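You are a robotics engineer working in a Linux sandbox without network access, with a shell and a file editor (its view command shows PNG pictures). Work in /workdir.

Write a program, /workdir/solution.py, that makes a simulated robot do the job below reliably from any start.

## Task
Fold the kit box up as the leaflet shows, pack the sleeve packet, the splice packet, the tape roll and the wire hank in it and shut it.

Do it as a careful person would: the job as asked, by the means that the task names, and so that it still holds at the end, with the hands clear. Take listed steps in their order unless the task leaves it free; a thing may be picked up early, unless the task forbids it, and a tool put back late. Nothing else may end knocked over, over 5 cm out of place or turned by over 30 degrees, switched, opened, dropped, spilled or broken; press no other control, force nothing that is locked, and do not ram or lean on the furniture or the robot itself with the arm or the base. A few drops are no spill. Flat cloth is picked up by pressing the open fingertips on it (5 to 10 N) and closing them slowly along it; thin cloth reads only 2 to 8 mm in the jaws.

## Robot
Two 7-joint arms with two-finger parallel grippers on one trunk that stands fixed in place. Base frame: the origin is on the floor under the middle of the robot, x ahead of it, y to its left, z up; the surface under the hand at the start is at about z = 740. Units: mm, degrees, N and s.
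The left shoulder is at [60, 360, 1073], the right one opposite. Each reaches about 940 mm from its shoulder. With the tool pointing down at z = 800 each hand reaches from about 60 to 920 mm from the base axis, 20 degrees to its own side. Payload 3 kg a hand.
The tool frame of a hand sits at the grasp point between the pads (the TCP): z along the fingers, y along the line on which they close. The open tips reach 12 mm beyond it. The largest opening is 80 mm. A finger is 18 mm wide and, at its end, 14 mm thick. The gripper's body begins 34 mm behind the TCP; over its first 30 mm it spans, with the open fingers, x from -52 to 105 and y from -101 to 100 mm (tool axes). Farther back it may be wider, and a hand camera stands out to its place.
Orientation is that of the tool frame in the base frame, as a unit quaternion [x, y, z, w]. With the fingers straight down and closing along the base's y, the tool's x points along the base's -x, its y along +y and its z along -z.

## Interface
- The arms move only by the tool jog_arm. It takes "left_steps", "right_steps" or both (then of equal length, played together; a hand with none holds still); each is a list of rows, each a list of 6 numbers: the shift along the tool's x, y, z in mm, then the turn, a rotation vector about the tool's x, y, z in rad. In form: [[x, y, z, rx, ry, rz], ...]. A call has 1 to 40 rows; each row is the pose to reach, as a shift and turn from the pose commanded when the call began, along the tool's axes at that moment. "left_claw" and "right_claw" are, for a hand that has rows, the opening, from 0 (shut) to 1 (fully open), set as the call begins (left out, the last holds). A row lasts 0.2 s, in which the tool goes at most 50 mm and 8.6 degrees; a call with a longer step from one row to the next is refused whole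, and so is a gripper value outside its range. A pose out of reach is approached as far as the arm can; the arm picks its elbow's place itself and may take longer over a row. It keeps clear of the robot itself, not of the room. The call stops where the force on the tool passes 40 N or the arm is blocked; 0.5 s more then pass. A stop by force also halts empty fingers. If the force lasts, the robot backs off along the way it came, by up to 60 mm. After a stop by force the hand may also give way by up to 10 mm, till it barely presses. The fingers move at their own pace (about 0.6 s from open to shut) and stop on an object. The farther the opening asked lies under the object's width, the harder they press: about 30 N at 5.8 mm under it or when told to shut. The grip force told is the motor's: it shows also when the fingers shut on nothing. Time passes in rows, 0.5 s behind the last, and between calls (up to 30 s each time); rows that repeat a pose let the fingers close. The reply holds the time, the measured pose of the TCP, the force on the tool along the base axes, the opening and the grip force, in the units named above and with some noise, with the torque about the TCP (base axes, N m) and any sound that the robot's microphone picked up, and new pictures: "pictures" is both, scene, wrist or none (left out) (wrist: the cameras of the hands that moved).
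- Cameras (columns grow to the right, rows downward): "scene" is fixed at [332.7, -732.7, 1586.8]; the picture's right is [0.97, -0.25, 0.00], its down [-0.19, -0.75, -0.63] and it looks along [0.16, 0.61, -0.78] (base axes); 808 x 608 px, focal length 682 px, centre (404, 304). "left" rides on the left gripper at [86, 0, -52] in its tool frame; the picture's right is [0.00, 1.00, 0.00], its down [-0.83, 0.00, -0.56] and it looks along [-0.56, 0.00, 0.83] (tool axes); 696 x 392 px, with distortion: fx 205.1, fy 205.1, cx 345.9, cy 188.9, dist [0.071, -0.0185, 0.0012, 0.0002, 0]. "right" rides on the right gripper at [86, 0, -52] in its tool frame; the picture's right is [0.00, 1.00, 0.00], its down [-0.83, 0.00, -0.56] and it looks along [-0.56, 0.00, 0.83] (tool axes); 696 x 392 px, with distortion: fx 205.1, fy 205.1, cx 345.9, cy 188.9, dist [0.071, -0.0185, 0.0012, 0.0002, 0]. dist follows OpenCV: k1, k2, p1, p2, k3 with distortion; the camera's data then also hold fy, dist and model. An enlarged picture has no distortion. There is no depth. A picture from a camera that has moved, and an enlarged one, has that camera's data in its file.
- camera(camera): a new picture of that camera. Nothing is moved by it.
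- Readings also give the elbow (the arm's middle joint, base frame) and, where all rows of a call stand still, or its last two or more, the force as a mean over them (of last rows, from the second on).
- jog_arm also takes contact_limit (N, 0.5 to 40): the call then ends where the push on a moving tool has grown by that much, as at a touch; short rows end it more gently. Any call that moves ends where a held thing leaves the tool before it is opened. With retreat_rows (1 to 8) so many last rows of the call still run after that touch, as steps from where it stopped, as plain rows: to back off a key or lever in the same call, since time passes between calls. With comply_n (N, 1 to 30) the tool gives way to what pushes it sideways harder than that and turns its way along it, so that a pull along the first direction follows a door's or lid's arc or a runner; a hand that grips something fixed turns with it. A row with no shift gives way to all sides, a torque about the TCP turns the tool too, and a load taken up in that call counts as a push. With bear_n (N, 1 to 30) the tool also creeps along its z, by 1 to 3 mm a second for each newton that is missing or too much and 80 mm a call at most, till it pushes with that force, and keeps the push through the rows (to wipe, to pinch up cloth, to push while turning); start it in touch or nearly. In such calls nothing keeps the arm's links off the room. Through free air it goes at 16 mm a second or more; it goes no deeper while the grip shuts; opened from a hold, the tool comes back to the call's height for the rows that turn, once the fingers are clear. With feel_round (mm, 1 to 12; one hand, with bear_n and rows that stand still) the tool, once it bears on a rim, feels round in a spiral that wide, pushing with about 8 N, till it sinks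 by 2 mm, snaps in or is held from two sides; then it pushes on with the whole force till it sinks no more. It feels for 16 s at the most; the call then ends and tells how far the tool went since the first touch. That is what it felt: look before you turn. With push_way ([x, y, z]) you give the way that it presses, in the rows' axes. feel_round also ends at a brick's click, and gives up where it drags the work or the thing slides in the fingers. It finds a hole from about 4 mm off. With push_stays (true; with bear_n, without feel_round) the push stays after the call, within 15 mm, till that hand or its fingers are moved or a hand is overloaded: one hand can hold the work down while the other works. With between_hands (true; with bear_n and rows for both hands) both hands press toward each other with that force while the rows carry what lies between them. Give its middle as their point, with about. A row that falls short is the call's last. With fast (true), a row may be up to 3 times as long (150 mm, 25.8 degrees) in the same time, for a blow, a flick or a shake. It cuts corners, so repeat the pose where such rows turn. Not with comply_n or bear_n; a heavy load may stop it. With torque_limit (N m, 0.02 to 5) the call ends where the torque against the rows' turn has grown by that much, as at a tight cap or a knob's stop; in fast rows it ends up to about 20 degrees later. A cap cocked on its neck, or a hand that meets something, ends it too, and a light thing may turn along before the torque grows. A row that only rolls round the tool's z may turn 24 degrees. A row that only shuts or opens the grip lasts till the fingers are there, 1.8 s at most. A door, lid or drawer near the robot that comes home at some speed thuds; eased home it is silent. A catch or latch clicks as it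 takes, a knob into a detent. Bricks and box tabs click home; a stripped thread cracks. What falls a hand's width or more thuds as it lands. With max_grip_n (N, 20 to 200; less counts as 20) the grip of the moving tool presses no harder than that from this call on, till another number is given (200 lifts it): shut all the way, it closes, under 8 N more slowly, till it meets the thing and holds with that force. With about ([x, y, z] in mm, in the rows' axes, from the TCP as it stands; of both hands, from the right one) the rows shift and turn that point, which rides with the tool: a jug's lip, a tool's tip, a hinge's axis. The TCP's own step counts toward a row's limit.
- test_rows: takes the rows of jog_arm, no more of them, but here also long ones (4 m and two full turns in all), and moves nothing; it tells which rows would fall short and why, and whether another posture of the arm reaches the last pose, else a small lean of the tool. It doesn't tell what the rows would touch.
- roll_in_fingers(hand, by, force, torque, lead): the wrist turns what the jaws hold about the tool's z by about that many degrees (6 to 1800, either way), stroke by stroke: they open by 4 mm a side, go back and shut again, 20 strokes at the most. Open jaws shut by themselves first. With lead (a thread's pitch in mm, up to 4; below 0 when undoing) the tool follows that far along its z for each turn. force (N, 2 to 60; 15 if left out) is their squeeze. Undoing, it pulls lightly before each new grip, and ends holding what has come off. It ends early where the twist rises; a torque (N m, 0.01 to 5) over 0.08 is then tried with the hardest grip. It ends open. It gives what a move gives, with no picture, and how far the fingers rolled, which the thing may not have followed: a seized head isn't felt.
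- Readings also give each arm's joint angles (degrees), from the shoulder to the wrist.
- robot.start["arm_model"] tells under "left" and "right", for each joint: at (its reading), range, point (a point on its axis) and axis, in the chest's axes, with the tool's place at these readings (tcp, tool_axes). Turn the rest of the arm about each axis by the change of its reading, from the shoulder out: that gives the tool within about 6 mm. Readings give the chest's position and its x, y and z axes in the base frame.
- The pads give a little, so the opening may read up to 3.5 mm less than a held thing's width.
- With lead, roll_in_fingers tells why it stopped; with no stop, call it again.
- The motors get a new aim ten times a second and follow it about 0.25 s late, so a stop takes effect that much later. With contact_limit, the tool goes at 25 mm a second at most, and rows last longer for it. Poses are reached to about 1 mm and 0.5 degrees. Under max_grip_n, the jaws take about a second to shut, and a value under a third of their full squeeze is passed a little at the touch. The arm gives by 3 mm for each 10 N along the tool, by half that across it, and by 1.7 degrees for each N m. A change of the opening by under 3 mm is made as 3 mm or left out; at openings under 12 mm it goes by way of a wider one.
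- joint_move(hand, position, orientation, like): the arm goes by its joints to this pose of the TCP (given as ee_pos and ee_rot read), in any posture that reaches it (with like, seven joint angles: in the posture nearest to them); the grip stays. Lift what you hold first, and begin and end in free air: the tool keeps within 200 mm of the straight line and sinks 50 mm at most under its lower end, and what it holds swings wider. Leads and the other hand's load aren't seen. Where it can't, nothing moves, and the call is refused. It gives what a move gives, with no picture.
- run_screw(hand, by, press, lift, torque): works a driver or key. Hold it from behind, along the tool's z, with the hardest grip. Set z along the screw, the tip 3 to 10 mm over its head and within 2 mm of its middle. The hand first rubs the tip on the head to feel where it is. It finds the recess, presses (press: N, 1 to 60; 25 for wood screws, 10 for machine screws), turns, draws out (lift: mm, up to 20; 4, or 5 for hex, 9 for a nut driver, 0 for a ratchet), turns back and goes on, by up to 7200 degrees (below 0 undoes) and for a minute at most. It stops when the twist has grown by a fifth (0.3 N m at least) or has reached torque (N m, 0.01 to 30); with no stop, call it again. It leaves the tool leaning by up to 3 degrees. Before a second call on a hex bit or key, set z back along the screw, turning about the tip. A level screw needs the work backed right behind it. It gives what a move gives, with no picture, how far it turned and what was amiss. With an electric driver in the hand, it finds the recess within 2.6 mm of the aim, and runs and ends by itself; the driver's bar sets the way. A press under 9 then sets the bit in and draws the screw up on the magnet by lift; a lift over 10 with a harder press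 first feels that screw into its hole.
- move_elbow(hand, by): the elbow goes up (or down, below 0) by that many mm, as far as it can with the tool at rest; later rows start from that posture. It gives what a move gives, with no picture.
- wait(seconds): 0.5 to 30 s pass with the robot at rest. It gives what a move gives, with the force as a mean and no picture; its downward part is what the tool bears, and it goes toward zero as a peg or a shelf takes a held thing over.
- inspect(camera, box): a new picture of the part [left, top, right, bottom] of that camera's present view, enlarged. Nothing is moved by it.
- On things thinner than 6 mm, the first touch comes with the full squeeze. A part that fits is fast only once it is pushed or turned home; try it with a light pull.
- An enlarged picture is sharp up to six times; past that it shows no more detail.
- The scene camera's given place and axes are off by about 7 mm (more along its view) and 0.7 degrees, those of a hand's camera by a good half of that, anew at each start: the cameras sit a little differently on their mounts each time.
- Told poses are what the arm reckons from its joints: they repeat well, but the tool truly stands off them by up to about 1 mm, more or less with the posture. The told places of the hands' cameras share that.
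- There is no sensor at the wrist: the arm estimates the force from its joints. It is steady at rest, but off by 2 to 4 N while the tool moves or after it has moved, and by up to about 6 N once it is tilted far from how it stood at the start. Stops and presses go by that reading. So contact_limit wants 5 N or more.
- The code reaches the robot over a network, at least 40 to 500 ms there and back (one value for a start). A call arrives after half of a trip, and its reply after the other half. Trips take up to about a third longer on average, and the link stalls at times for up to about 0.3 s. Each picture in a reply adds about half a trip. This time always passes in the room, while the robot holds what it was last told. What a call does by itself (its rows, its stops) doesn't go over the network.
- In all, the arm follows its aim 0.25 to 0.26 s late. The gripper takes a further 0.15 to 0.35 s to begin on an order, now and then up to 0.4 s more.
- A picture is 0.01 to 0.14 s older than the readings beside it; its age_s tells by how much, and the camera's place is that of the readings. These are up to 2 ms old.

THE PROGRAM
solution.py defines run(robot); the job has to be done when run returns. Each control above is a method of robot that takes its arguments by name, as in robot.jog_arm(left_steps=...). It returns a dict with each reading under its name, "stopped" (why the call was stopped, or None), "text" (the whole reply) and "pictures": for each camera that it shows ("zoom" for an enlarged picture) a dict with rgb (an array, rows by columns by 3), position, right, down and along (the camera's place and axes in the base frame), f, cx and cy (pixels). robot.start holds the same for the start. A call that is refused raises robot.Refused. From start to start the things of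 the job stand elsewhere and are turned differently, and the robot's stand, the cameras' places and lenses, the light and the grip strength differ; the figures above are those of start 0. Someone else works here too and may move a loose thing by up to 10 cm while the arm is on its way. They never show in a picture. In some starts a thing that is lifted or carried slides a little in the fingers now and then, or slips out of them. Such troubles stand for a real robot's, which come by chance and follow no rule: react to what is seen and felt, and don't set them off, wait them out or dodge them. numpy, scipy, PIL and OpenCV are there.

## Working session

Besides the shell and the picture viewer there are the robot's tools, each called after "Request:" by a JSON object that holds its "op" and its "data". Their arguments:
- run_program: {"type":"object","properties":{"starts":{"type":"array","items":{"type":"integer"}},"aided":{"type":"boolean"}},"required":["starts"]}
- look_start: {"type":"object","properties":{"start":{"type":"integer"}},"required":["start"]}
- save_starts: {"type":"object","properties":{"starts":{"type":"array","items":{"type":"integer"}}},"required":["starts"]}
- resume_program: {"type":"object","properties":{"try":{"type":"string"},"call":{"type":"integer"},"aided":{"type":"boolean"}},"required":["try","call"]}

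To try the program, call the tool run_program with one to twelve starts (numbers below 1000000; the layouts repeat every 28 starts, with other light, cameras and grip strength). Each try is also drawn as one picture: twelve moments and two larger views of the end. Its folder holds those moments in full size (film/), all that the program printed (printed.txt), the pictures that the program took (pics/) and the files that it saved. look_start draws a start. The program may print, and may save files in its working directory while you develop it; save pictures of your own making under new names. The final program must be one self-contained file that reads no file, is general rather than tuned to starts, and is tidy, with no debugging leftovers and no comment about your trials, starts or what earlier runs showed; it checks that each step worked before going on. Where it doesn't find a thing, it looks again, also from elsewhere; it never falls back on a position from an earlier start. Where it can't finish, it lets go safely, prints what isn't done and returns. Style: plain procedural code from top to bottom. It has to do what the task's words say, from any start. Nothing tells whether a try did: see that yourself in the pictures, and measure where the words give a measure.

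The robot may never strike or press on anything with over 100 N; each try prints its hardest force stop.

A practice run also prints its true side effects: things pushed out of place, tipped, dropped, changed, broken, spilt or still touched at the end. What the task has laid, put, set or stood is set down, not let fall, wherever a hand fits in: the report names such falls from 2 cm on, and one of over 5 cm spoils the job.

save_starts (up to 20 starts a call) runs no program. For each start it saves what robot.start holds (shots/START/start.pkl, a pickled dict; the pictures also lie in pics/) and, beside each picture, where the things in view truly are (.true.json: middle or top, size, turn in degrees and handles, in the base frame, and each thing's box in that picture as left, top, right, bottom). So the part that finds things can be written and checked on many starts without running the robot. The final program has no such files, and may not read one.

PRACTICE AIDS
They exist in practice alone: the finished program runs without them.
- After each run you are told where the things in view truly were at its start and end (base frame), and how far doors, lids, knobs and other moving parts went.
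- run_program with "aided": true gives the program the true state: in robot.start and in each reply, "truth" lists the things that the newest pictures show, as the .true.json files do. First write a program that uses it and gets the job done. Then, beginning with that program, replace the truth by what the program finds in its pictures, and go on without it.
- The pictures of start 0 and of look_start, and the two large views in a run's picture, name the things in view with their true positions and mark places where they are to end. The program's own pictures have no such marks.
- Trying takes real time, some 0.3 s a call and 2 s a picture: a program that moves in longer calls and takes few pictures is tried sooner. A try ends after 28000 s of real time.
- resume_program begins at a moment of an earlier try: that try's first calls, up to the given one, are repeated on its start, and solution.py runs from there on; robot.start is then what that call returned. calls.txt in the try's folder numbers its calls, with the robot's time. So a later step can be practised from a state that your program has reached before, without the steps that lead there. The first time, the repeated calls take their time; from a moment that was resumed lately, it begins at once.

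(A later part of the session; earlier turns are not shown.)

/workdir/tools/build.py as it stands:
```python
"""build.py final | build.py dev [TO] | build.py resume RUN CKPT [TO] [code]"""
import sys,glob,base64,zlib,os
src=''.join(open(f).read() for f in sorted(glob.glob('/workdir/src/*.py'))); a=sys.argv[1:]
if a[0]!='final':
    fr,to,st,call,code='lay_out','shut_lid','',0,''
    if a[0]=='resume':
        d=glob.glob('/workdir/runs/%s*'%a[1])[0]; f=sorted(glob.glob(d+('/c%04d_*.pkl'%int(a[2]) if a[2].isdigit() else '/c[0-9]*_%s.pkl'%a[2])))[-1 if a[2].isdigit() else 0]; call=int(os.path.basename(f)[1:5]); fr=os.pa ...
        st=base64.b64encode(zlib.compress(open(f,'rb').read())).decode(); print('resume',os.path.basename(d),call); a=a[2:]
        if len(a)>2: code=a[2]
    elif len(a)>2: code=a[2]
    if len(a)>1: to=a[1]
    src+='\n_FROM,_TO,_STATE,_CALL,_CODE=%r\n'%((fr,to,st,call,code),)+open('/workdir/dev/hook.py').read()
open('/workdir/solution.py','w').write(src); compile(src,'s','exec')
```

View /workdir/start0/pics/000_scene.png

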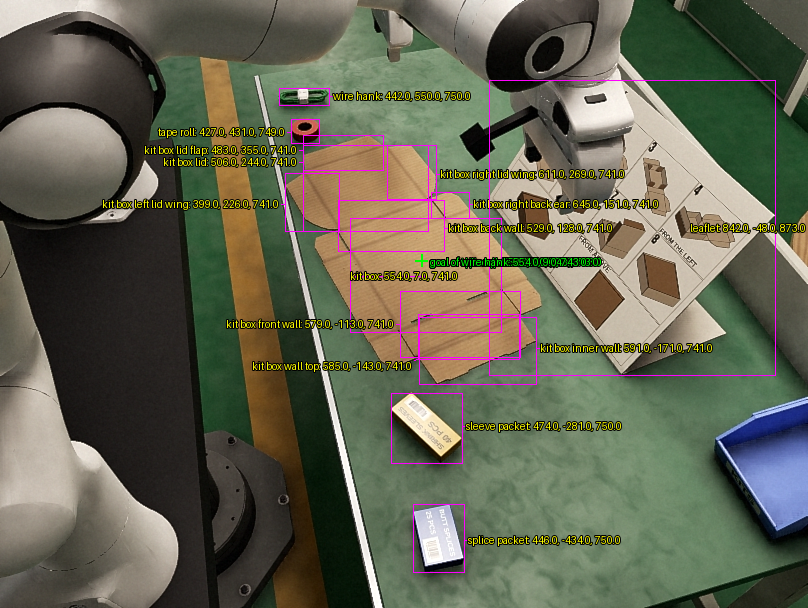

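Request:
{"op": "run_program", "data": {"starts": [300,301,302,303,304,305,306,307,308,309]}}

```text
start 300: the program ran to its end; ended at 1258 s after 568 calls; force stops 0; side effects: none; picture: runs/087_start300/film.png
truly, at the start (base frame, mm): kit box middle [681.0, -63.0, 741.0], turned 12.0 degrees; sleeve packet middle [570.0, -462.0, 750.0], turned 78.0 degrees; kit box inside top [680.0, -62.0, 743.0], turned 12.0 degrees; splice packet middle [763.0, -357.0, 750.0], turned -166.0 degrees; tape roll middle [864.0, 341.0, 749.0], turned -163.0 degrees; wire hank middle [621.0, 384.0, 750.0], turned 170.0 degrees; kit box lid flap middle [609.0, 284.0, 741.0], turned to 0.0 degrees (shut 90.0, open 0.0); kit box lid middle [632.0, 173.0, 741.0], turned to 0.0 degrees (shut 90.0, open 0.0); kit box left lid wing middle [525.0, 154.0, 741.0], turned to 0.0 degrees (shut 90.0, open 0.0); kit box left front ear middle [590.0, -207.0, 741.0], turned to -0.0 degrees (shut 90.0, open 0.0); kit box right lid wing middle [737.0, 198.0, 741.0], turned to 0.0 degrees (shut 90.0, open 0.0); kit box left side middle [565.0, -87.0, 741.0], turned to 0.0 degrees (shut 90.0, open 0.0); kit box back wall middle [656.0, 57.0, 741.0], turned to -0.0 degrees (shut 90.0, open 0.0); kit box wall top middle [712.0, -213.0, 741.0], turned to -0.0 degrees (shut 90.0, open 0.0); kit box left back ear middle [540.0, 33.0, 741.0], turned to 0.0 degrees (shut 90.0, open 0.0); kit box front wall middle [706.0, -184.0, 741.0], turned to -0.0 degrees (shut 90.0, open 0.0)
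truly, at the end (base frame, mm): kit box wall top middle [565.0, -165.0, 795.0], turned to 90.4 degrees (shut 90.0, open 0.0); kit box front wall middle [565.0, -168.0, 768.0], turned to 89.5 degrees (shut 90.0, open 0.0); kit box inner wall middle [565.0, -161.0, 768.0], turned to 88.9 degrees (shut 90.0, open 0.0); kit box back wall middle [562.0, 26.0, 768.0], turned to 87.7 degrees (shut 90.0, open 0.0); kit box lid middle [563.0, -64.0, 791.0], turned to 94.2 degrees (shut 90.0, open 0.0); kit box left lid wing middle [476.0, -68.0, 770.0], turned to 88.6 degrees (shut 90.0, open 0.0); kit box right lid wing middle [651.0, -66.0, 770.0], turned to 88.3 degrees (shut 90.0, open 0.0); kit box left side middle [472.0, -73.0, 768.0], turned to 89.6 degrees (shut 90.0, open 0.0); kit box right side middle [655.0, -70.0, 768.0], turned to 89.6 degrees (shut 90.0, open 0.0); leaflet middle [969.0, -59.0, 873.0], turned -88.0 degrees
truly, parts that move: kit box lid flap turns from 90 (shut) to 0 (open) degrees: 0 at the start, -14.9 to 99.9 on the way, 85.6 at the end; kit box lid turns from 90 (shut) to 0 (open) degrees: 0 at the start, -1.7 to 94.2 on the way, 94.2 at the end; kit box left lid wing turns from 90 (shut) to 0 (open) degrees: 0 at the start, 0 to 152.4 on the way, 88.6 at the end; kit box left front ear turns from 90 (shut) to 0 (open) degrees: -0 at the start, -11.5 to 150.8 on the way, 89.6 at the end; kit box right lid wing turns from 90 (shut) to 0 (open) degrees: 0 at the start, -0.1 to 152.2 on the way, 88.3 at the end; kit box left side turns from 90 (shut) to 0 (open) degrees: 0 at the start, 0 to 141.6 on the way, 89.6 at the end; kit box back wall turns from 90 (shut) to 0 (open) degrees: -0 at the start, -1 to 90.4 on the way, 87.7 at the end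; kit box wall top turns from 90 (shut) to 0 (open) degrees: -0 at the start, -0.1 to 96.4 on the way, 90.4 at the end
The kit box is folded, packed and shut.

start 301: the program ran to its end; ended at 1127 s after 567 calls; force stops 0; side effects: none; picture: runs/087_start301/film.png
truly, at the start (base frame, mm): kit box middle [594.0, -164.0, 741.0], turned -14.0 degrees; sleeve packet middle [740.0, -504.0, 750.0], turned -6.0 degrees; kit box inside top [595.0, -162.0, 743.0], turned -14.0 degrees; splice packet middle [514.0, -504.0, 750.0], turned 18.0 degrees; tape roll middle [737.0, 323.0, 749.0], turned -174.0 degrees; wire hank middle [596.0, 351.0, 750.0], turned 155.0 degrees; kit box left lid wing middle [548.0, 99.0, 741.0], turned to 0.0 degrees (shut 90.0, open 0.0); kit box left back ear middle [509.0, -17.0, 741.0], turned to 0.0 degrees (shut 90.0, open 0.0); kit box lid middle [652.0, 70.0, 741.0], turned to 0.0 degrees (shut 90.0, open 0.0); kit box back wall middle [624.0, -44.0, 741.0], turned to -0.0 degrees (shut 90.0, open 0.0); kit box left front ear middle [451.0, -255.0, 741.0], turned to -0.0 degrees (shut 90.0, open 0.0); kit box left side middle [480.0, -136.0, 741.0], turned to 0.0 degrees (shut 90.0, open 0.0); kit box inner wall middle [551.0, -341.0, 741.0], turned to -0.0 degrees (shut 90.0, open 0.0); kit box wall top middle [558.0, -313.0, 741.0], turned to -0.0 degrees (shut 90.0, open 0.0); kit box lid flap middle [679.0, 180.0, 741.0], turned to 0.0 degrees (shut 90.0, open 0.0); kit box front wall middle [565.0, -284.0, 741.0], turned to -0.0 degrees (shut 90.0, open 0.0)
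truly, at the end (base frame, mm): kit box middle [555.0, -77.0, 741.0], turned 0.0 degrees; kit box wall top middle [556.0, -171.0, 795.0], turned to 90.5 degrees (shut 90.0, open 0.0); kit box front wall middle [556.0, -174.0, 768.0], turned to 89.5 degrees (shut 90.0, open 0.0); kit box inner wall middle [556.0, -167.0, 768.0], turned to 88.8 degrees (shut 90.0, open 0.0); kit box lid flap middle [556.0, -162.0, 769.0], turned to 86.4 degrees (shut 90.0, open 0.0); kit box back wall middle [555.0, 21.0, 768.0], turned to 87.7 degrees (shut 90.0, open 0.0); kit box lid middle [555.0, -70.0, 793.0], turned to 93.4 degrees (shut 90.0, open 0.0); kit box left lid wing middle [468.0, -74.0, 772.0], turned to 88.8 degrees (shut 90.0, open 0.0); kit box right lid wing middle [643.0, -73.0, 772.0], turned to 89.0 degrees (shut 90.0, open 0.0); kit box left side middle [464.0, -78.0, 768.0], turned to 89.5 degrees (shut 90.0, open 0.0); kit box right side middle [647.0, -76.0, 768.0], turned to 89.4 degrees (shut 90.0, open 0.0); leaflet middle [934.0, -62.0, 873.0], turned -79.0 degrees
truly, parts that move: kit box left lid wing turns from 90 (shut) to 0 (open) degrees: 0 at the start, 0 to 153.3 on the way, 88.8 at the end; kit box left back ear turns from 90 (shut) to 0 (open) degrees: 0 at the start, -10.4 to 152 on the way, 89.5 at the end; kit box lid turns from 90 (shut) to 0 (open) degrees: 0 at the start, -3.1 to 93.4 on the way, 93.4 at the end; kit box back wall turns from 90 (shut) to 0 (open) degrees: -0 at the start, -0.7 to 90.4 on the way, 87.7 at the end; kit box left front ear turns from 90 (shut) to 0 (open) degrees: -0 at the start, -10.1 to 150.7 on the way, 89.6 at the end; kit box left side turns from 90 (shut) to 0 (open) degrees: 0 at the start, 0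 to 140.9 on the way, 89.5 at the end; kit box inner wall turns from 90 (shut) to 0 (open) degrees: -0 at the start, -0 to 107.3 on the way, 88.8 at the end; kit box wall top turns from 90 (shut) to 0 (open) degrees: -0 at the start, -0.1 to 96.8 on the way, 90.5 at the end
The kit box is folded, packed and shut.

start 302: the program ran to its end; ended at 1362 s after 614 calls; force stops 1, the hardest at 40 N; side effects: none; picture: runs/087_start302/film.png
truly, at the start (base frame, mm): kit box middle [568.0, -83.0, 741.0], turned -4.0 degrees; sleeve packet middle [850.0, -406.0, 750.0], turned 152.0 degrees; kit box inside top [568.0, -81.0, 743.0], turned -4.0 degrees; splice packet middle [564.0, -400.0, 750.0], turned 131.0 degrees; tape roll middle [735.0, 342.0, 749.0], turned 98.0 degrees; wire hank middle [493.0, 312.0, 750.0], turned 74.0 degrees; kit box inner wall middle [557.0, -265.0, 741.0], turned to 0.0 degrees (shut 90.0, open 0.0); kit box wall top middle [559.0, -236.0, 741.0], turned to -0.0 degrees (shut 90.0, open 0.0); kit box front wall middle [561.0, -206.0, 741.0], turned to -0.0 degrees (shut 90.0, open 0.0); kit box right front ear middle [678.0, -212.0, 741.0], turned to -0.0 degrees (shut 90.0, open 0.0); kit box lid flap middle [590.0, 271.0, 741.0], turned to 0.0 degrees (shut 90.0, open 0.0); kit box left front ear middle [443.0, -198.0, 741.0], turned to -0.0 degrees (shut 90.0, open 0.0); kit box lid middle [583.0, 158.0, 741.0], turned to 0.0 degrees (shut 90.0, open 0.0); kit box right lid wing middle [691.0, 155.0, 741.0], turned to 0.0 degrees (shut 90.0, open 0.0); kit box right side middle [686.0, -90.0, 741.0], turned to 0.0 degrees (shut 90.0, open 0.0); kit box left lid wing middle [476.0, 168.0, 741.0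], turned to 0.0 degrees (shut 90.0, open 0.0)
truly, at the end (base frame, mm): kit box wall top middle [561.0, -167.0, 794.0], turned to 90.7 degrees (shut 90.0, open 0.0); kit box front wall middle [561.0, -171.0, 768.0], turned to 89.5 degrees (shut 90.0, open 0.0); kit box inner wall middle [561.0, -163.0, 768.0], turned to 88.5 degrees (shut 90.0, open 0.0); kit box lid flap middle [561.0, -159.0, 769.0], turned to 86.4 degrees (shut 90.0, open 0.0); kit box back wall middle [559.0, 24.0, 768.0], turned to 87.7 degrees (shut 90.0, open 0.0); kit box lid middle [560.0, -67.0, 793.0], turned to 93.4 degrees (shut 90.0, open 0.0); kit box left lid wing middle [472.0, -71.0, 772.0], turned to 88.4 degrees (shut 90.0, open 0.0); kit box right lid wing middle [647.0, -69.0, 772.0], turned to 89.0 degrees (shut 90.0, open 0.0); kit box left side middle [468.0, -75.0, 768.0], turned to 89.5 degrees (shut 90.0, open 0.0); kit box right side middle [652.0, -73.0, 768.0], turned to 89.4 degrees (shut 90.0, open 0.0); leaflet middle [967.0, 21.0, 873.0], turned -81.0 degrees
truly, parts that move: kit box inner wall turns from 90 (shut) to 0 (open) degrees: 0 at the start, 0 to 108.2 on the way, 88.5 at the end; kit box wall top turns from 90 (shut) to 0 (open) degrees: -0 at the start, -0.1 to 96.8 on the way, 90.7 at the end; kit box front wall turns from 90 (shut) to 0 (open) degrees: -0 at the start, -4.5 to 92.2 on the way, 89.5 at the end; kit box right front ear turns from 90 (shut) to 0 (open) degrees: -0 at the start, -6.1 to 147.9 on the way, 89.6 at the end; kit box lid flap turns from 90 (shut) to 0 (open) degrees: 0 at the start, -15.7 to 99.9 on the way, 86.4 at the end; kit box left front ear turns from 90 (shut) to 0 (open) degrees: -0 at the start, -9.3 to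 150.9 on the way, 89.6 at the end; kit box lid turns from 90 (shut) to 0 (open) degrees: 0 at the start, -2.7 to 93.4 on the way, 93.4 at the end; kit box right lid wing turns from 90 (shut) to 0 (open) degrees: 0 at the start, 0 to 153.4 on the way, 89 at the end
The kit box is folded, packed and shut.

start 303: the program ran to its end; ended at 1385 s after 587 calls; force stops 0; side effects: none; picture: runs/087_start303/film.png
truly, at the start (base frame, mm): kit box middle [470.0, 61.0, 741.0], turned -28.0 degrees; sleeve packet middle [465.0, -250.0, 750.0], turned 45.0 degrees; kit box inside top [470.0, 62.0, 743.0], turned -28.0 degrees; splice packet middle [697.0, -274.0, 750.0], turned -164.0 degrees; tape roll middle [397.0, 446.0, 749.0], turned -84.0 degrees; wire hank middle [510.0, 473.0, 750.0], turned -25.0 degrees; kit box lid flap middle [638.0, 373.0, 741.0], turned to 0.0 degrees (shut 90.0, open 0.0); leaflet middle [846.0, 36.0, 873.0], turned -98.0 degrees; kit box left lid wing middle [491.0, 328.0, 741.0], turned to 0.0 degrees (shut 90.0, open 0.0); kit box lid middle [584.0, 273.0, 741.0], turned to 0.0 degrees (shut 90.0, open 0.0); kit box right front ear middle [515.0, -103.0, 741.0], turned to -0.0 degrees (shut 90.0, open 0.0); kit box right side middle [574.0, 5.0, 741.0], turned to 0.0 degrees (shut 90.0, open 0.0); kit box right lid wing middle [681.0, 225.0, 741.0], turned to 0.0 degrees (shut 90.0, open 0.0); kit box back wall middle [528.0, 169.0, 741.0], turned to -0.0 degrees (shut 90.0, open 0.0); kit box left back ear middle [424.0, 225.0, 741.0], turned to 0.0 degrees (shut 90.0, open 0.0); kit box right back ear middle [632.0, 113.0, 741.0], turned to 0.0 degrees (shut 90.0, open 0.0)
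truly, at the end (base frame, mm): kit box wall top middle [517.0, -162.0, 794.0], turned to 91.0 degrees (shut 90.0, open 0.0); kit box front wall middle [517.0, -165.0, 768.0], turned to 89.5 degrees (shut 90.0, open 0.0); kit box lid flap middle [517.0, -153.0, 770.0], turned to 86.7 degrees (shut 90.0, open 0.0); kit box inner wall middle [517.0, -158.0, 768.0], turned to 88.3 degrees (shut 90.0, open 0.0); kit box back wall middle [516.0, 30.0, 768.0], turned to 87.6 degrees (shut 90.0, open 0.0); kit box lid middle [517.0, -61.0, 793.0], turned to 93.0 degrees (shut 90.0, open 0.0); kit box right lid wing middle [604.0, -64.0, 772.0], turned to 88.7 degrees (shut 90.0, open 0.0); kit box left lid wing middle [429.0, -65.0, 772.0], turned to 88.7 degrees (shut 90.0, open 0.0); kit box right side middle [609.0, -68.0, 768.0], turned to 89.4 degrees (shut 90.0, open 0.0); kit box left side middle [425.0, -68.0, 768.0], turned to 89.4 degrees (shut 90.0, open 0.0); leaflet middle [846.0, 36.0, 873.0], turned -98.0 degrees; parts bin middle [875.0, -375.0, 777.0], turned -88.0 degrees
truly, parts that move: kit box lid flap turns from 90 (shut) to 0 (open) degrees: 0 at the start, -15.8 to 100.3 on the way, 86.7 at the end; kit box left lid wing turns from 90 (shut) to 0 (open) degrees: 0 at the start, 0 to 152.1 on the way, 88.7 at the end; kit box lid turns from 90 (shut) to 0 (open) degrees: 0 at the start, -3.6 to 93 on the way, 93 at the end; kit box right front ear turns from 90 (shut) to 0 (open) degrees: -0 at the start, -4.3 to 148.7 on the way, 89.6 at the end; kit box right side turns from 90 (shut) to 0 (open) degrees: 0 at the start, 0 to 137.5 on the way, 89.4 at the end; kit box right lid wing turns from 90 (shut) to 0 (open) degrees: 0 at the start, 0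 to 152.3 on the way, 88.7 at the end; kit box back wall turns from 90 (shut) to 0 (open) degrees: -0 at the start, -0.9 to 89.9 on the way, 87.6 at the end; kit box left back ear turns from 90 (shut) to 0 (open) degrees: 0 at the start, -12.7 to 152.3 on the way, 89.5 at the end
The kit box is folded, packed and shut.

start 304: the program ran to its end; ended at 1190 s after 579 calls; force stops 0; side effects: none; picture: runs/087_start304/film.png
truly, at the start (base frame, mm): kit box middle [562.0, -59.0, 741.0], turned -13.0 degrees; sleeve packet middle [889.0, -223.0, 750.0], turned 77.0 degrees; kit box inside top [562.0, -57.0, 743.0], turned -13.0 degrees; splice packet middle [533.0, -454.0, 750.0], turned -76.0 degrees; tape roll middle [781.0, 370.0, 749.0], turned -45.0 degrees; wire hank middle [547.0, 371.0, 750.0], turned -137.0 degrees; kit box lid flap middle [644.0, 286.0, 741.0], turned to 0.0 degrees (shut 90.0, open 0.0); kit box lid middle [617.0, 176.0, 741.0], turned to 0.0 degrees (shut 90.0, open 0.0); kit box left lid wing middle [513.0, 204.0, 741.0], turned to 0.0 degrees (shut 90.0, open 0.0); kit box right lid wing middle [723.0, 154.0, 741.0], turned to 0.0 degrees (shut 90.0, open 0.0); kit box wall top middle [526.0, -208.0, 741.0], turned to -0.0 degrees (shut 90.0, open 0.0); kit box inner wall middle [520.0, -237.0, 741.0], turned to -0.0 degrees (shut 90.0, open 0.0); kit box front wall middle [533.0, -179.0, 741.0], turned to -0.0 degrees (shut 90.0, open 0.0); kit box right front ear middle [648.0, -205.0, 741.0], turned to -0.0 degrees (shut 90.0, open 0.0); kit box back wall middle [590.0, 61.0, 741.0], turned to -0.0 degrees (shut 90.0, open 0.0); kit box left front ear middle [419.0, -151.0, 741.0], turned to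 -0.0 degrees (shut 90.0, open 0.0)
truly, at the end (base frame, mm): kit box wall top middle [555.0, -167.0, 794.0], turned to 90.7 degrees (shut 90.0, open 0.0); kit box front wall middle [555.0, -170.0, 768.0], turned to 89.5 degrees (shut 90.0, open 0.0); kit box inner wall middle [555.0, -163.0, 768.0], turned to 88.5 degrees (shut 90.0, open 0.0); kit box lid flap middle [555.0, -159.0, 768.0], turned to 85.9 degrees (shut 90.0, open 0.0); kit box back wall middle [555.0, 24.0, 768.0], turned to 87.7 degrees (shut 90.0, open 0.0); kit box lid middle [555.0, -66.0, 792.0], turned to 93.8 degrees (shut 90.0, open 0.0); kit box left lid wing middle [468.0, -70.0, 771.0], turned to 88.8 degrees (shut 90.0, open 0.0); kit box left side middle [463.0, -74.0, 768.0], turned to 89.5 degrees (shut 90.0, open 0.0); kit box right lid wing middle [642.0, -69.0, 771.0], turned to 88.9 degrees (shut 90.0, open 0.0); kit box right side middle [647.0, -73.0, 768.0], turned to 89.5 degrees (shut 90.0, open 0.0); leaflet middle [938.0, 59.0, 873.0], turned -91.0 degrees
truly, parts that move: kit box lid flap turns from 90 (shut) to 0 (open) degrees: 0 at the start, -10.3 to 100.1 on the way, 85.9 at the end; kit box lid turns from 90 (shut) to 0 (open) degrees: 0 at the start, -2 to 93.8 on the way, 93.8 at the end; kit box left lid wing turns from 90 (shut) to 0 (open) degrees: 0 at the start, 0 to 153.3 on the way, 88.8 at the end; kit box right lid wing turns from 90 (shut) to 0 (open) degrees: 0 at the start, 0 to 153.4 on the way, 88.9 at the end; kit box wall top turns from 90 (shut) to 0 (open) degrees: -0 at the start, -0 to 96.4 on the way, 90.7 at the end; kit box inner wall turns from 90 (shut) to 0 (open) degrees: -0 at the start, -0 to 108.7 on the way, 88.5 at the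 end; kit box front wall turns from 90 (shut) to 0 (open) degrees: -0 at the start, -4.9 to 92.5 on the way, 89.5 at the end; kit box right front ear turns from 90 (shut) to 0 (open) degrees: -0 at the start, -3.1 to 148.3 on the way, 89.6 at the end
The kit box is folded, packed and shut.

start 305: the program ran to its end; ended at 1163 s after 590 calls; force stops 0; side effects: none; picture: runs/087_start305/film.png
truly, at the start (base frame, mm): kit box middle [476.0, -2.0, 741.0], turned 5.0 degrees; sleeve packet middle [543.0, -301.0, 750.0], turned -64.0 degrees; kit box inside top [476.0, 0.0, 743.0], turned 5.0 degrees; splice packet middle [677.0, -384.0, 750.0], turned 132.0 degrees; tape roll middle [597.0, 404.0, 749.0], turned 5.0 degrees; wire hank middle [464.0, 444.0, 750.0], turned -168.0 degrees; kit box right lid wing middle [561.0, 252.0, 741.0], turned to 0.0 degrees (shut 90.0, open 0.0); kit box right front ear middle [605.0, -113.0, 741.0], turned to -0.0 degrees (shut 90.0, open 0.0); kit box lid flap middle [444.0, 352.0, 741.0], turned to 0.0 degrees (shut 90.0, open 0.0); kit box lid middle [454.0, 239.0, 741.0], turned to 0.0 degrees (shut 90.0, open 0.0); kit box inner wall middle [493.0, -183.0, 741.0], turned to 0.0 degrees (shut 90.0, open 0.0); kit box wall top middle [490.0, -154.0, 741.0], turned to -0.0 degrees (shut 90.0, open 0.0); kit box front wall middle [487.0, -124.0, 741.0], turned to -0.0 degrees (shut 90.0, open 0.0); kit box right back ear middle [583.0, 131.0, 741.0], turned to 0.0 degrees (shut 90.0, open 0.0); kit box right side middle [594.0, 9.0, 741.0], turned to 0.0 degrees (shut 90.0, open 0.0); kit box back wall middle [465.0, 121.0, 741.0], turned to -0.0 degrees (shut 90.0, open 0.0)
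truly, at the end (base frame, mm): kit box wall top middle [534.0, -168.0, 795.0], turned to 89.8 degrees (shut 90.0, open 0.0); kit box front wall middle [534.0, -171.0, 768.0], turned to 89.5 degrees (shut 90.0, open 0.0); kit box inner wall middle [534.0, -164.0, 768.0], turned to 89.4 degrees (shut 90.0, open 0.0); kit box lid flap middle [534.0, -160.0, 769.0], turned to 86.5 degrees (shut 90.0, open 0.0); kit box back wall middle [532.0, 23.0, 768.0], turned to 87.7 degrees (shut 90.0, open 0.0); kit box lid middle [533.0, -67.0, 793.0], turned to 93.3 degrees (shut 90.0, open 0.0); kit box right lid wing middle [620.0, -70.0, 772.0], turned to 89.4 degrees (shut 90.0, open 0.0); kit box left lid wing middle [445.0, -72.0, 772.0], turned to 88.3 degrees (shut 90.0, open 0.0); kit box right side middle [625.0, -73.0, 768.0], turned to 89.4 degrees (shut 90.0, open 0.0); kit box left side middle [441.0, -76.0, 768.0], turned to 89.4 degrees (shut 90.0, open 0.0); leaflet middle [838.0, 119.0, 873.0], turned -78.0 degrees
truly, parts that move: kit box right lid wing turns from 90 (shut) to 0 (open) degrees: 0 at the start, -0.3 to 154.4 on the way, 89.4 at the end; kit box right front ear turns from 90 (shut) to 0 (open) degrees: -0 at the start, -3.3 to 148.6 on the way, 89.6 at the end; kit box lid flap turns from 90 (shut) to 0 (open) degrees: 0 at the start, -17 to 100.7 on the way, 86.5 at the end; kit box lid turns from 90 (shut) to 0 (open) degrees: 0 at the start, -3.5 to 93.3 on the way, 93.3 at the end; kit box inner wall turns from 90 (shut) to 0 (open) degrees: 0 at the start, -0.2 to 108.6 on the way, 89.4 at the end; kit box wall top turns from 90 (shut) to 0 (open) degrees: -0 at the start, -0.1 to 95.7 on the way, 89.8 at the end; kit box front wall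 turns from 90 (shut) to 0 (open) degrees: -0 at the start, -2.9 to 92.4 on the way, 89.5 at the end; kit box right back ear turns from 90 (shut) to 0 (open) degrees: 0 at the start, -3.4 to 147.8 on the way, 89.5 at the end
The kit box is folded, packed and shut.

start 306: the program ran to its end; ended at 1192 s after 581 calls; force stops 0; side effects: none; picture: runs/087_start306/film.png
truly, at the start (base frame, mm): kit box middle [490.0, -22.0, 741.0], turned 12.0 degrees; sleeve packet middle [551.0, -308.0, 750.0], turned -59.0 degrees; kit box inside top [490.0, -20.0, 743.0], turned 12.0 degrees; splice packet middle [692.0, -336.0, 750.0], turned 64.0 degrees; tape roll middle [728.0, 259.0, 749.0], turned 144.0 degrees; wire hank middle [694.0, 444.0, 750.0], turned -65.0 degrees; kit box inner wall middle [529.0, -200.0, 741.0], turned to 0.0 degrees (shut 90.0, open 0.0); kit box wall top middle [523.0, -171.0, 741.0], turned to -0.0 degrees (shut 90.0, open 0.0); kit box front wall middle [517.0, -142.0, 741.0], turned to -0.0 degrees (shut 90.0, open 0.0); kit box right lid wing middle [543.0, 240.0, 741.0], turned to 0.0 degrees (shut 90.0, open 0.0); kit box left front ear middle [401.0, -167.0, 741.0], turned to -0.0 degrees (shut 90.0, open 0.0); kit box right front ear middle [632.0, -116.0, 741.0], turned to -0.0 degrees (shut 90.0, open 0.0); kit box right back ear middle [579.0, 123.0, 741.0], turned to 0.0 degrees (shut 90.0, open 0.0); kit box lid middle [439.0, 214.0, 741.0], turned to 0.0 degrees (shut 90.0, open 0.0); kit box lid flap middle [414.0, 325.0, 741.0], turned to 0.0 degrees (shut 90.0, open 0.0); kit box back wall middle [464.0, 99.0, 741.0], turned to -0.0 degrees (shut 90.0, open 0.0)
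truly, at the end (base frame, mm): kit box wall top middle [511.0, -169.0, 795.0], turned to 90.1 degrees (shut 90.0, open 0.0); kit box front wall middle [511.0, -172.0, 768.0], turned to 89.5 degrees (shut 90.0, open 0.0); kit box inner wall middle [511.0, -165.0, 768.0], turned to 89.1 degrees (shut 90.0, open 0.0); kit box back wall middle [512.0, 22.0, 768.0], turned to 87.7 degrees (shut 90.0, open 0.0); kit box lid middle [511.0, -68.0, 791.0], turned to 94.3 degrees (shut 90.0, open 0.0); kit box right lid wing middle [598.0, -72.0, 770.0], turned to 89.7 degrees (shut 90.0, open 0.0); kit box right side middle [603.0, -76.0, 768.0], turned to 89.6 degrees (shut 90.0, open 0.0); kit box left lid wing middle [424.0, -70.0, 770.0], turned to 88.4 degrees (shut 90.0, open 0.0); kit box left side middle [420.0, -75.0, 768.0], turned to 89.6 degrees (shut 90.0, open 0.0); leaflet middle [830.0, -43.0, 873.0], turned -81.0 degrees
truly, parts that move: kit box inner wall turns from 90 (shut) to 0 (open) degrees: 0 at the start, 0 to 108.7 on the way, 89.1 at the end; kit box wall top turns from 90 (shut) to 0 (open) degrees: -0 at the start, -0 to 96.1 on the way, 90.1 at the end; kit box front wall turns from 90 (shut) to 0 (open) degrees: -0 at the start, -3.9 to 92.5 on the way, 89.5 at the end; kit box right lid wing turns from 90 (shut) to 0 (open) degrees: 0 at the start, 0 to 154.5 on the way, 89.7 at the end; kit box left front ear turns from 90 (shut) to 0 (open) degrees: -0 at the start, -10.9 to 150.6 on the way, 89.6 at the end; kit box right front ear turns from 90 (shut) to 0 (open) degrees: -0 at the start, -3.8 to 149 on the way, 89.6 at the end; kit box right back ear turns from 90 (shut) to 0 (open) degrees: 0 at the start, -3.9 to 147.6 on the way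, 89.5 at the end; kit box lid turns from 90 (shut) to 0 (open) degrees: 0 at the start, -2.7 to 94.3 on the way, 94.3 at the end
The kit box is folded, packed and shut.

start 307: the program ran to its end; ended at 1153 s after 574 calls; force stops 0; side effects: none; picture: runs/087_start307/film.png
truly, at the start (base frame, mm): kit box middle [660.0, -97.0, 741.0], turned 5.0 degrees; sleeve packet middle [646.0, -527.0, 750.0], turned -8.0 degrees; kit box inside top [660.0, -95.0, 743.0], turned 5.0 degrees; splice packet middle [772.0, -469.0, 750.0], turned -58.0 degrees; tape roll middle [699.0, 424.0, 749.0], turned 7.0 degrees; wire hank middle [549.0, 406.0, 750.0], turned 16.0 degrees; kit box left lid wing middle [531.0, 138.0, 741.0], turned to 0.0 degrees (shut 90.0, open 0.0); kit box inner wall middle [676.0, -278.0, 741.0], turned to -0.0 degrees (shut 90.0, open 0.0); kit box left front ear middle [553.0, -229.0, 741.0], turned to -0.0 degrees (shut 90.0, open 0.0); kit box wall top middle [674.0, -249.0, 741.0], turned to -0.0 degrees (shut 90.0, open 0.0); kit box lid middle [639.0, 144.0, 741.0], turned to 0.0 degrees (shut 90.0, open 0.0); kit box left back ear middle [532.0, 15.0, 741.0], turned to 0.0 degrees (shut 90.0, open 0.0); kit box front wall middle [671.0, -219.0, 741.0], turned to -0.0 degrees (shut 90.0, open 0.0); kit box lid flap middle [629.0, 257.0, 741.0], turned to 0.0 degrees (shut 90.0, open 0.0); kit box back wall middle [649.0, 26.0, 741.0], turned to -0.0 degrees (shut 90.0, open 0.0); kit box left side middle [542.0, -107.0, 741.0], turned to 0.0 degrees (shut 90.0, open 0.0)
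truly, at the end (base frame, mm): kit box wall top middle [570.0, -170.0, 794.0], turned to 91.2 degrees (shut 90.0, open 0.0); kit box front wall middle [570.0, -173.0, 768.0], turned to 89.5 degrees (shut 90.0, open 0.0); kit box inner wall middle [570.0, -166.0, 768.0], turned to 88.0 degrees (shut 90.0, open 0.0); kit box lid flap middle [570.0, -162.0, 770.0], turned to 86.6 degrees (shut 90.0, open 0.0); kit box back wall middle [567.0, 21.0, 768.0], turned to 87.6 degrees (shut 90.0, open 0.0); kit box lid middle [568.0, -69.0, 793.0], turned to 93.2 degrees (shut 90.0, open 0.0); kit box right lid wing middle [656.0, -71.0, 772.0], turned to 88.1 degrees (shut 90.0, open 0.0); kit box left lid wing middle [481.0, -74.0, 772.0], turned to 88.2 degrees (shut 90.0, open 0.0); kit box right side middle [660.0, -75.0, 768.0], turned to 89.4 degrees (shut 90.0, open 0.0); kit box left side middle [477.0, -78.0, 768.0], turned to 89.4 degrees (shut 90.0, open 0.0); leaflet middle [915.0, 15.0, 873.0], turned -87.0 degrees
truly, parts that move: kit box left lid wing turns from 90 (shut) to 0 (open) degrees: 0 at the start, 0 to 151.8 on the way, 88.2 at the end; kit box inner wall turns from 90 (shut) to 0 (open) degrees: -0 at the start, -0.1 to 107.3 on the way, 88 at the end; kit box left front ear turns from 90 (shut) to 0 (open) degrees: -0 at the start, -8.5 to 152 on the way, 89.6 at the end; kit box wall top turns from 90 (shut) to 0 (open) degrees: -0 at the start, -0.1 to 96.7 on the way, 91.2 at the end; kit box lid turns from 90 (shut) to 0 (open) degrees: 0 at the start, -1.7 to 93.2 on the way, 93.2 at the end; kit box left back ear turns from 90 (shut) to 0 (open) degrees: 0 at the start, -8.7 to 151.4 on the way, 89.5 at the end; kit box front wall turns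 from 90 (shut) to 0 (open) degrees: -0 at the start, -0 to 92.4 on the way, 89.5 at the end; kit box lid flap turns from 90 (shut) to 0 (open) degrees: 0 at the start, -18.6 to 100 on the way, 86.6 at the end
The kit box is folded, packed and shut.

start 308: the program ran to its end; ended at 1356 s after 602 calls; force stops 0; side effects: none; picture: runs/087_start308/film.png
truly, at the start (base frame, mm): kit box middle [554.0, 7.0, 741.0], turned 12.0 degrees; sleeve packet middle [474.0, -281.0, 750.0], turned 118.0 degrees; kit box inside top [554.0, 9.0, 743.0], turned 12.0 degrees; splice packet middle [446.0, -434.0, 750.0], turned -93.0 degrees; tape roll middle [427.0, 431.0, 749.0], turned 97.0 degrees; wire hank middle [442.0, 550.0, 750.0], turned -9.0 degrees; kit box left front ear middle [463.0, -136.0, 741.0], turned to -0.0 degrees (shut 90.0, open 0.0); kit box front wall middle [579.0, -113.0, 741.0], turned to -0.0 degrees (shut 90.0, open 0.0); kit box wall top middle [585.0, -143.0, 741.0], turned to -0.0 degrees (shut 90.0, open 0.0); kit box inner wall middle [591.0, -171.0, 741.0], turned to -0.0 degrees (shut 90.0, open 0.0); kit box left side middle [438.0, -16.0, 741.0], turned to 0.0 degrees (shut 90.0, open 0.0); kit box right front ear middle [694.0, -89.0, 741.0], turned to -0.0 degrees (shut 90.0, open 0.0); kit box right side middle [670.0, 31.0, 741.0], turned to 0.0 degrees (shut 90.0, open 0.0); kit box lid middle [506.0, 244.0, 741.0], turned to 0.0 degrees (shut 90.0, open 0.0); kit box left lid wing middle [399.0, 226.0, 741.0], turned to 0.0 degrees (shut 90.0, open 0.0); kit box lid flap middle [483.0, 355.0, 741.0], turned to 0.0 degrees (shut 90.0, open 0.0)
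truly, at the end (base frame, mm): kit box wall top middle [525.0, -171.0, 795.0], turned to 90.4 degrees (shut 90.0, open 0.0); kit box front wall middle [525.0, -175.0, 768.0], turned to 89.5 degrees (shut 90.0, open 0.0); kit box lid flap middle [525.0, -163.0, 771.0], turned to 87.0 degrees (shut 90.0, open 0.0); kit box inner wall middle [525.0, -167.0, 768.0], turned to 88.9 degrees (shut 90.0, open 0.0); kit box back wall middle [526.0, 20.0, 768.0], turned to 87.6 degrees (shut 90.0, open 0.0); kit box lid middle [526.0, -71.0, 794.0], turned to 92.7 degrees (shut 90.0, open 0.0); kit box right lid wing middle [613.0, -75.0, 773.0], turned to 88.9 degrees (shut 90.0, open 0.0); kit box left lid wing middle [438.0, -73.0, 773.0], turned to 88.0 degrees (shut 90.0, open 0.0); kit box right side middle [617.0, -79.0, 768.0], turned to 89.3 degrees (shut 90.0, open 0.0); kit box left side middle [434.0, -77.0, 768.0], turned to 89.3 degrees (shut 90.0, open 0.0); leaflet middle [842.0, -48.0, 873.0], turned -82.0 degrees
truly, parts that move: kit box left front ear turns from 90 (shut) to 0 (open) degrees: -0 at the start, -10 to 151.4 on the way, 89.6 at the end; kit box front wall turns from 90 (shut) to 0 (open) degrees: -0 at the start, -1.8 to 92.3 on the way, 89.5 at the end; kit box wall top turns from 90 (shut) to 0 (open) degrees: -0 at the start, -0.1 to 96.7 on the way, 90.4 at the end; kit box inner wall turns from 90 (shut) to 0 (open) degrees: -0 at the start, -1.3 to 109.6 on the way, 88.9 at the end; kit box left side turns from 90 (shut) to 0 (open) degrees: 0 at the start, 0 to 140.9 on the way, 89.3 at the end; kit box right front ear turns from 90 (shut) to 0 (open) degrees: -0 at the start, -5.4 to 148.4 on the way, 89.6 at the end; kit box right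 side turns from 90 (shut) to 0 (open) degrees: 0 at the start, 0 to 138.2 on the way, 89.3 at the end; kit box lid turns from 90 (shut) to 0 (open) degrees: 0 at the start, -3 to 92.7 on the way, 92.7 at the end
The kit box is folded, packed and shut.

start 309: the program ran to its end; ended at 1213 s after 548 calls; force stops 0; side effects: none; picture: runs/087_start309/film.png
truly, at the start (base frame, mm): kit box middle [559.0, 43.0, 741.0], turned 174.0 degrees; sleeve packet middle [747.0, -366.0, 750.0], turned 81.0 degrees; kit box inside top [559.0, 41.0, 743.0], turned 174.0 degrees; splice packet middle [531.0, -458.0, 750.0], turned -159.0 degrees; tape roll middle [604.0, 347.0, 749.0], turned -108.0 degrees; wire hank middle [592.0, 471.0, 750.0], turned 151.0 degrees; kit box left lid wing middle [640.0, -212.0, 741.0], turned to 0.0 degrees (shut 90.0, open 0.0); kit box lid middle [533.0, -197.0, 741.0], turned to 0.0 degrees (shut 90.0, open 0.0); kit box inner wall middle [579.0, 224.0, 741.0], turned to -0.0 degrees (shut 90.0, open 0.0); kit box lid flap middle [521.0, -310.0, 741.0], turned to 0.0 degrees (shut 90.0, open 0.0); kit box wall top middle [575.0, 195.0, 741.0], turned to -0.0 degrees (shut 90.0, open 0.0); kit box front wall middle [572.0, 165.0, 741.0], turned to -0.0 degrees (shut 90.0, open 0.0); kit box right front ear middle [455.0, 177.0, 741.0], turned to -0.0 degrees (shut 90.0, open 0.0); kit box left back ear middle [663.0, -92.0, 741.0], turned to 0.0 degrees (shut 90.0, open 0.0); kit box back wall middle [546.0, -80.0, 741.0], turned to -0.0 degrees (shut 90.0, open 0.0); kit box right lid wing middle [426.0, -189.0, 741.0], turned to 0.0 degrees (shut 90.0, open 0.0)
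truly, at the end (base frame, mm): kit box wall top middle [536.0, 176.0, 794.0], turned to 91.4 degrees (shut 90.0, open 0.0); kit box front wall middle [536.0, 179.0, 768.0], turned to 89.5 degrees (shut 90.0, open 0.0); kit box inner wall middle [536.0, 172.0, 768.0], turned to 87.9 degrees (shut 90.0, open 0.0); kit box lid flap middle [536.0, 168.0, 769.0], turned to 86.3 degrees (shut 90.0, open 0.0); kit box back wall middle [533.0, -15.0, 768.0], turned to 87.7 degrees (shut 90.0, open 0.0); kit box lid middle [534.0, 75.0, 793.0], turned to 93.5 degrees (shut 90.0, open 0.0); kit box left lid wing middle [622.0, 77.0, 772.0], turned to 89.3 degrees (shut 90.0, open 0.0); kit box right lid wing middle [447.0, 80.0, 772.0], turned to 88.9 degrees (shut 90.0, open 0.0); kit box left side middle [626.0, 81.0, 768.0], turned to 89.5 degrees (shut 90.0, open 0.0); kit box right side middle [443.0, 84.0, 768.0], turned to 89.5 degrees (shut 90.0, open 0.0); leaflet middle [902.0, 18.0, 873.0], turned -84.0 degrees
truly, parts that move: kit box left lid wing turns from 90 (shut) to 0 (open) degrees: 0 at the start, -0.1 to 153.8 on the way, 89.3 at the end; kit box lid turns from 90 (shut) to 0 (open) degrees: 0 at the start, -2.1 to 93.5 on the way, 93.5 at the end; kit box inner wall turns from 90 (shut) to 0 (open) degrees: -0 at the start, -0.2 to 108.1 on the way, 87.9 at the end; kit box lid flap turns from 90 (shut) to 0 (open) degrees: 0 at the start, -11.4 to 99.8 on the way, 86.3 at the end; kit box wall top turns from 90 (shut) to 0 (open) degrees: -0 at the start, -0.1 to 97.3 on the way, 91.4 at the end; kit box front wall turns from 90 (shut) to 0 (open) degrees: -0 at the start, -1.3 to 92.3 on the way, 89.5 at the end; kit box right front ear turns from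 90 (shut) to 0 (open) degrees: -0 at the start, -8.7 to 151 on the way, 89.6 at the end; kit box left back ear turns from 90 (shut) to 0 (open) degrees: 0 at the start, -5.9 to 147.6 on the way, 89.5 at the end
The kit box is folded, packed and shut.
```

```bash
cd /workdir && ls runs | tail -12 && ls runs/087_start300 runs/087_start300/film && ls runs/087_start300/pics | tail -24 && tail -30 runs/087_start300/calls.txt | cut -c1-160; cat runs/087_start300/printed.txt; cp solution.py /tmp/tested.py; python tools/build.py final; cmp solution.py /tmp/tested.py && echo same
```

```text
086_start247
086_start249
087_start300
087_start301
087_start302
087_start303
087_start304
087_start305
087_start306
087_start307
087_start308
087_start309
runs/087_start300:
calls.txt
film
film.png
pics
printed.txt
solution.py

runs/087_start300/film:
00_0s.png
01_39s.png
02_87s.png
03_127s.png
04_201s.png
05_286s.png
06_444s.png
07_615s.png
08_764s.png
09_897s.png
10_1109s.png
11_1258s.png
542_left.json
542_left.png
549_left.json
549_left.png
556_right.json
556_right.png
557_left.json
557_left.png
580_right.json
580_right.png
581_left.json
581_left.png
601_right.json
601_right.png
602_left.json
602_left.png
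625_right.json
625_right.png
626_left.json
626_left.png
628_right.json
628_right.png
629_left.json
629_left.png
539 1185.4 s jog_arm
540 1189.0 s jog_arm
541 1189.2 s camera
542 1189.7 s camera
543 1195.7 s jog_arm
544 1199.0 s jog_arm
545 1200.6 s jog_arm
546 1203.8 s jog_arm
547 1206.6 s jog_arm
548 1209.9 s jog_arm
549 1211.7 s jog_arm
550 1213.7 s jog_arm
551 1215.2 s jog_arm
552 1220.2 s jog_arm
553 1221.3 s jog_arm
554 1222.9 s jog_arm
555 1225.4 s jog_arm
556 1228.0 s jog_arm
557 1231.1 s jog_arm
558 1233.1 s jog_arm
559 1236.5 s jog_arm
560 1238.4 s jog_arm
561 1242.2 s wait
562 1244.9 s jog_arm
563 1248.3 s jog_arm
564 1248.5 s camera
565 1248.9 s camera
566 1257.1 s jog_arm
567 1257.3 s camera
568 1257.8 s camera
The kit box is folded, packed and shut.
same
```

View /workdir/runs/087_start302/film.png

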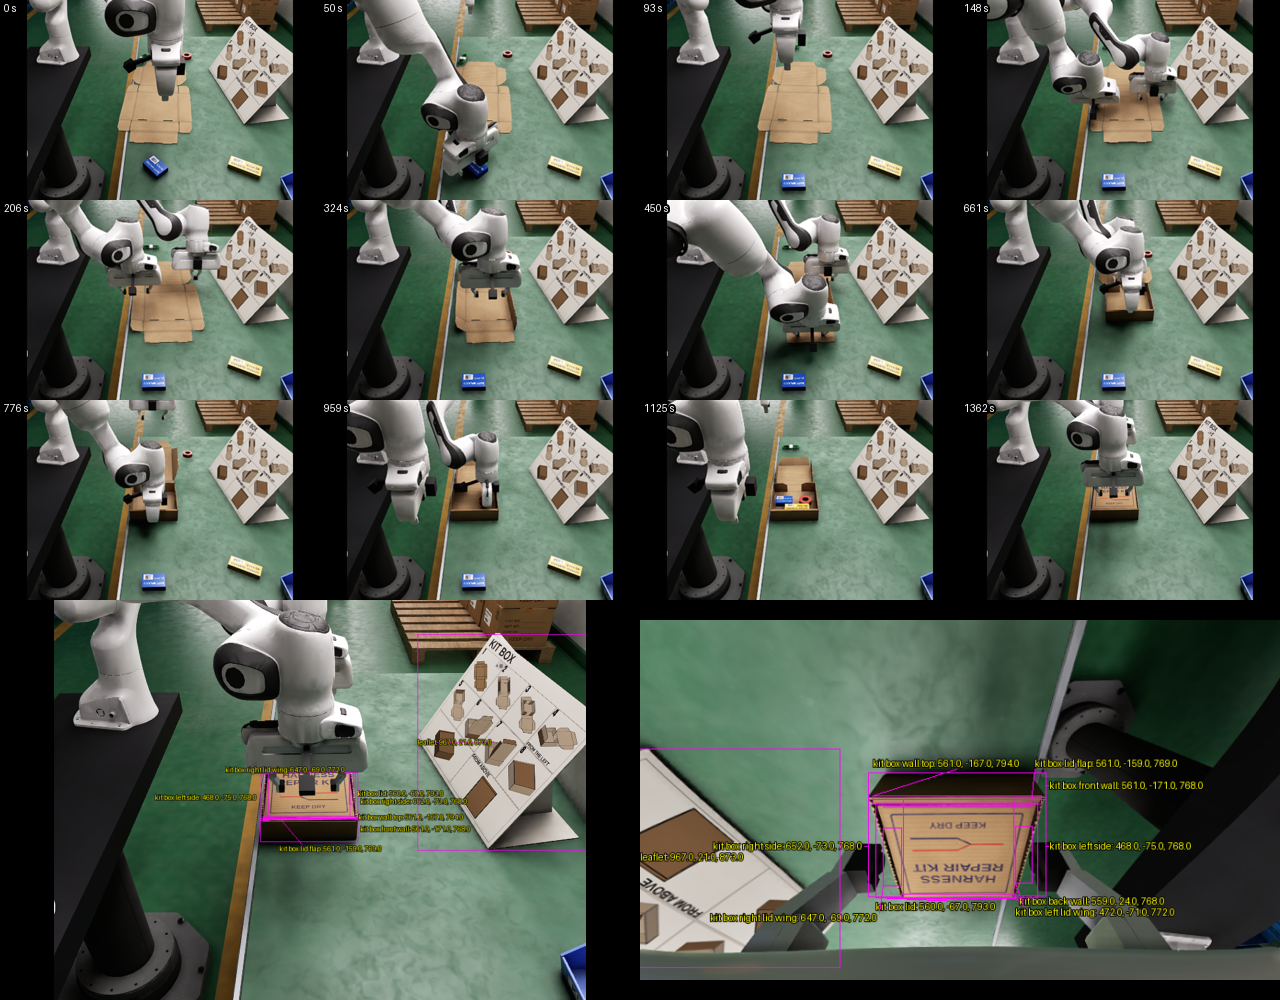

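```bash
cd /workdir && python - <<'E'
import glob,os,re
from PIL import Image,ImageDraw
W,H=300,250
sheet=Image.new('RGB',(5*W,4*H))
for i,s in enumerate(range(300,310)):
    d=f'runs/087_start{s}/pics'
    fs=sorted([f for f in glob.glob(d+'/*.png') if 'scene' not in f],key=lambda f:int(os.path.basename(f).split('_')[0]))
    print(s,[os.path.basename(f)[:-4] for f in fs[-12:]])
    for j,k in enumerate((-6,-2)):
        im=Image.open(fs[k]).convert('RGB')
        box=(238,90,458,273) if j==0 else (188,70,508,337)
        im=im.crop(box).resize((W,H),Image.LANCZOS)
        ImageDraw.Draw(im).text((4,4),f'{s} {os.path.basename(fs[k])}',fill=(255,255,0))
        sheet.paste(im,((i%5)*W,((i//5)*2+j)*H))
sheet.save('view/s.png')
E
grep -n -i "stop" runs/087_start302/calls.txt | head
```

```text
300 ['542_left', '549_left', '556_right', '557_left', '580_right', '581_left', '601_right', '602_left', '625_right', '626_left', '628_right', '629_left']
301 ['540_left', '547_left', '553_right', '554_left', '577_right', '578_left', '598_right', '599_left', '622_right', '623_left', '625_right', '626_left']
302 ['590_left', '597_left', '603_right', '604_left', '627_right', '628_left', '648_right', '649_left', '672_right', '673_left', '675_right', '676_left']
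303 ['563_left', '570_left', '576_right', '577_left', '599_right', '600_left', '620_right', '621_left', '644_right', '645_left', '647_right', '648_left']
304 ['551_left', '558_left', '565_right', '566_left', '589_right', '590_left', '610_right', '611_left', '634_right', '635_left', '637_right', '638_left']
305 ['562_left', '569_left', '576_right', '577_left', '600_right', '601_left', '621_right', '622_left', '644_right', '645_left', '648_right', '649_left']
306 ['553_left', '560_left', '566_right', '567_left', '590_right', '591_left', '611_right', '612_left', '635_right', '636_left', '638_right', '639_left']
307 ['546_left', '554_left', '560_right', '561_left', '584_right', '585_left', '605_right', '606_left', '629_right', '630_left', '632_right', '633_left']
308 ['577_left', '585_left', '591_right', '592_left', '615_right', '616_left', '636_right', '637_left', '660_right', '661_left', '663_right', '664_left']
309 ['521_left', '528_left', '535_left', '536_right', '559_left', '560_right', '580_left', '581_right', '604_left', '605_right', '607_left', '608_right']
```

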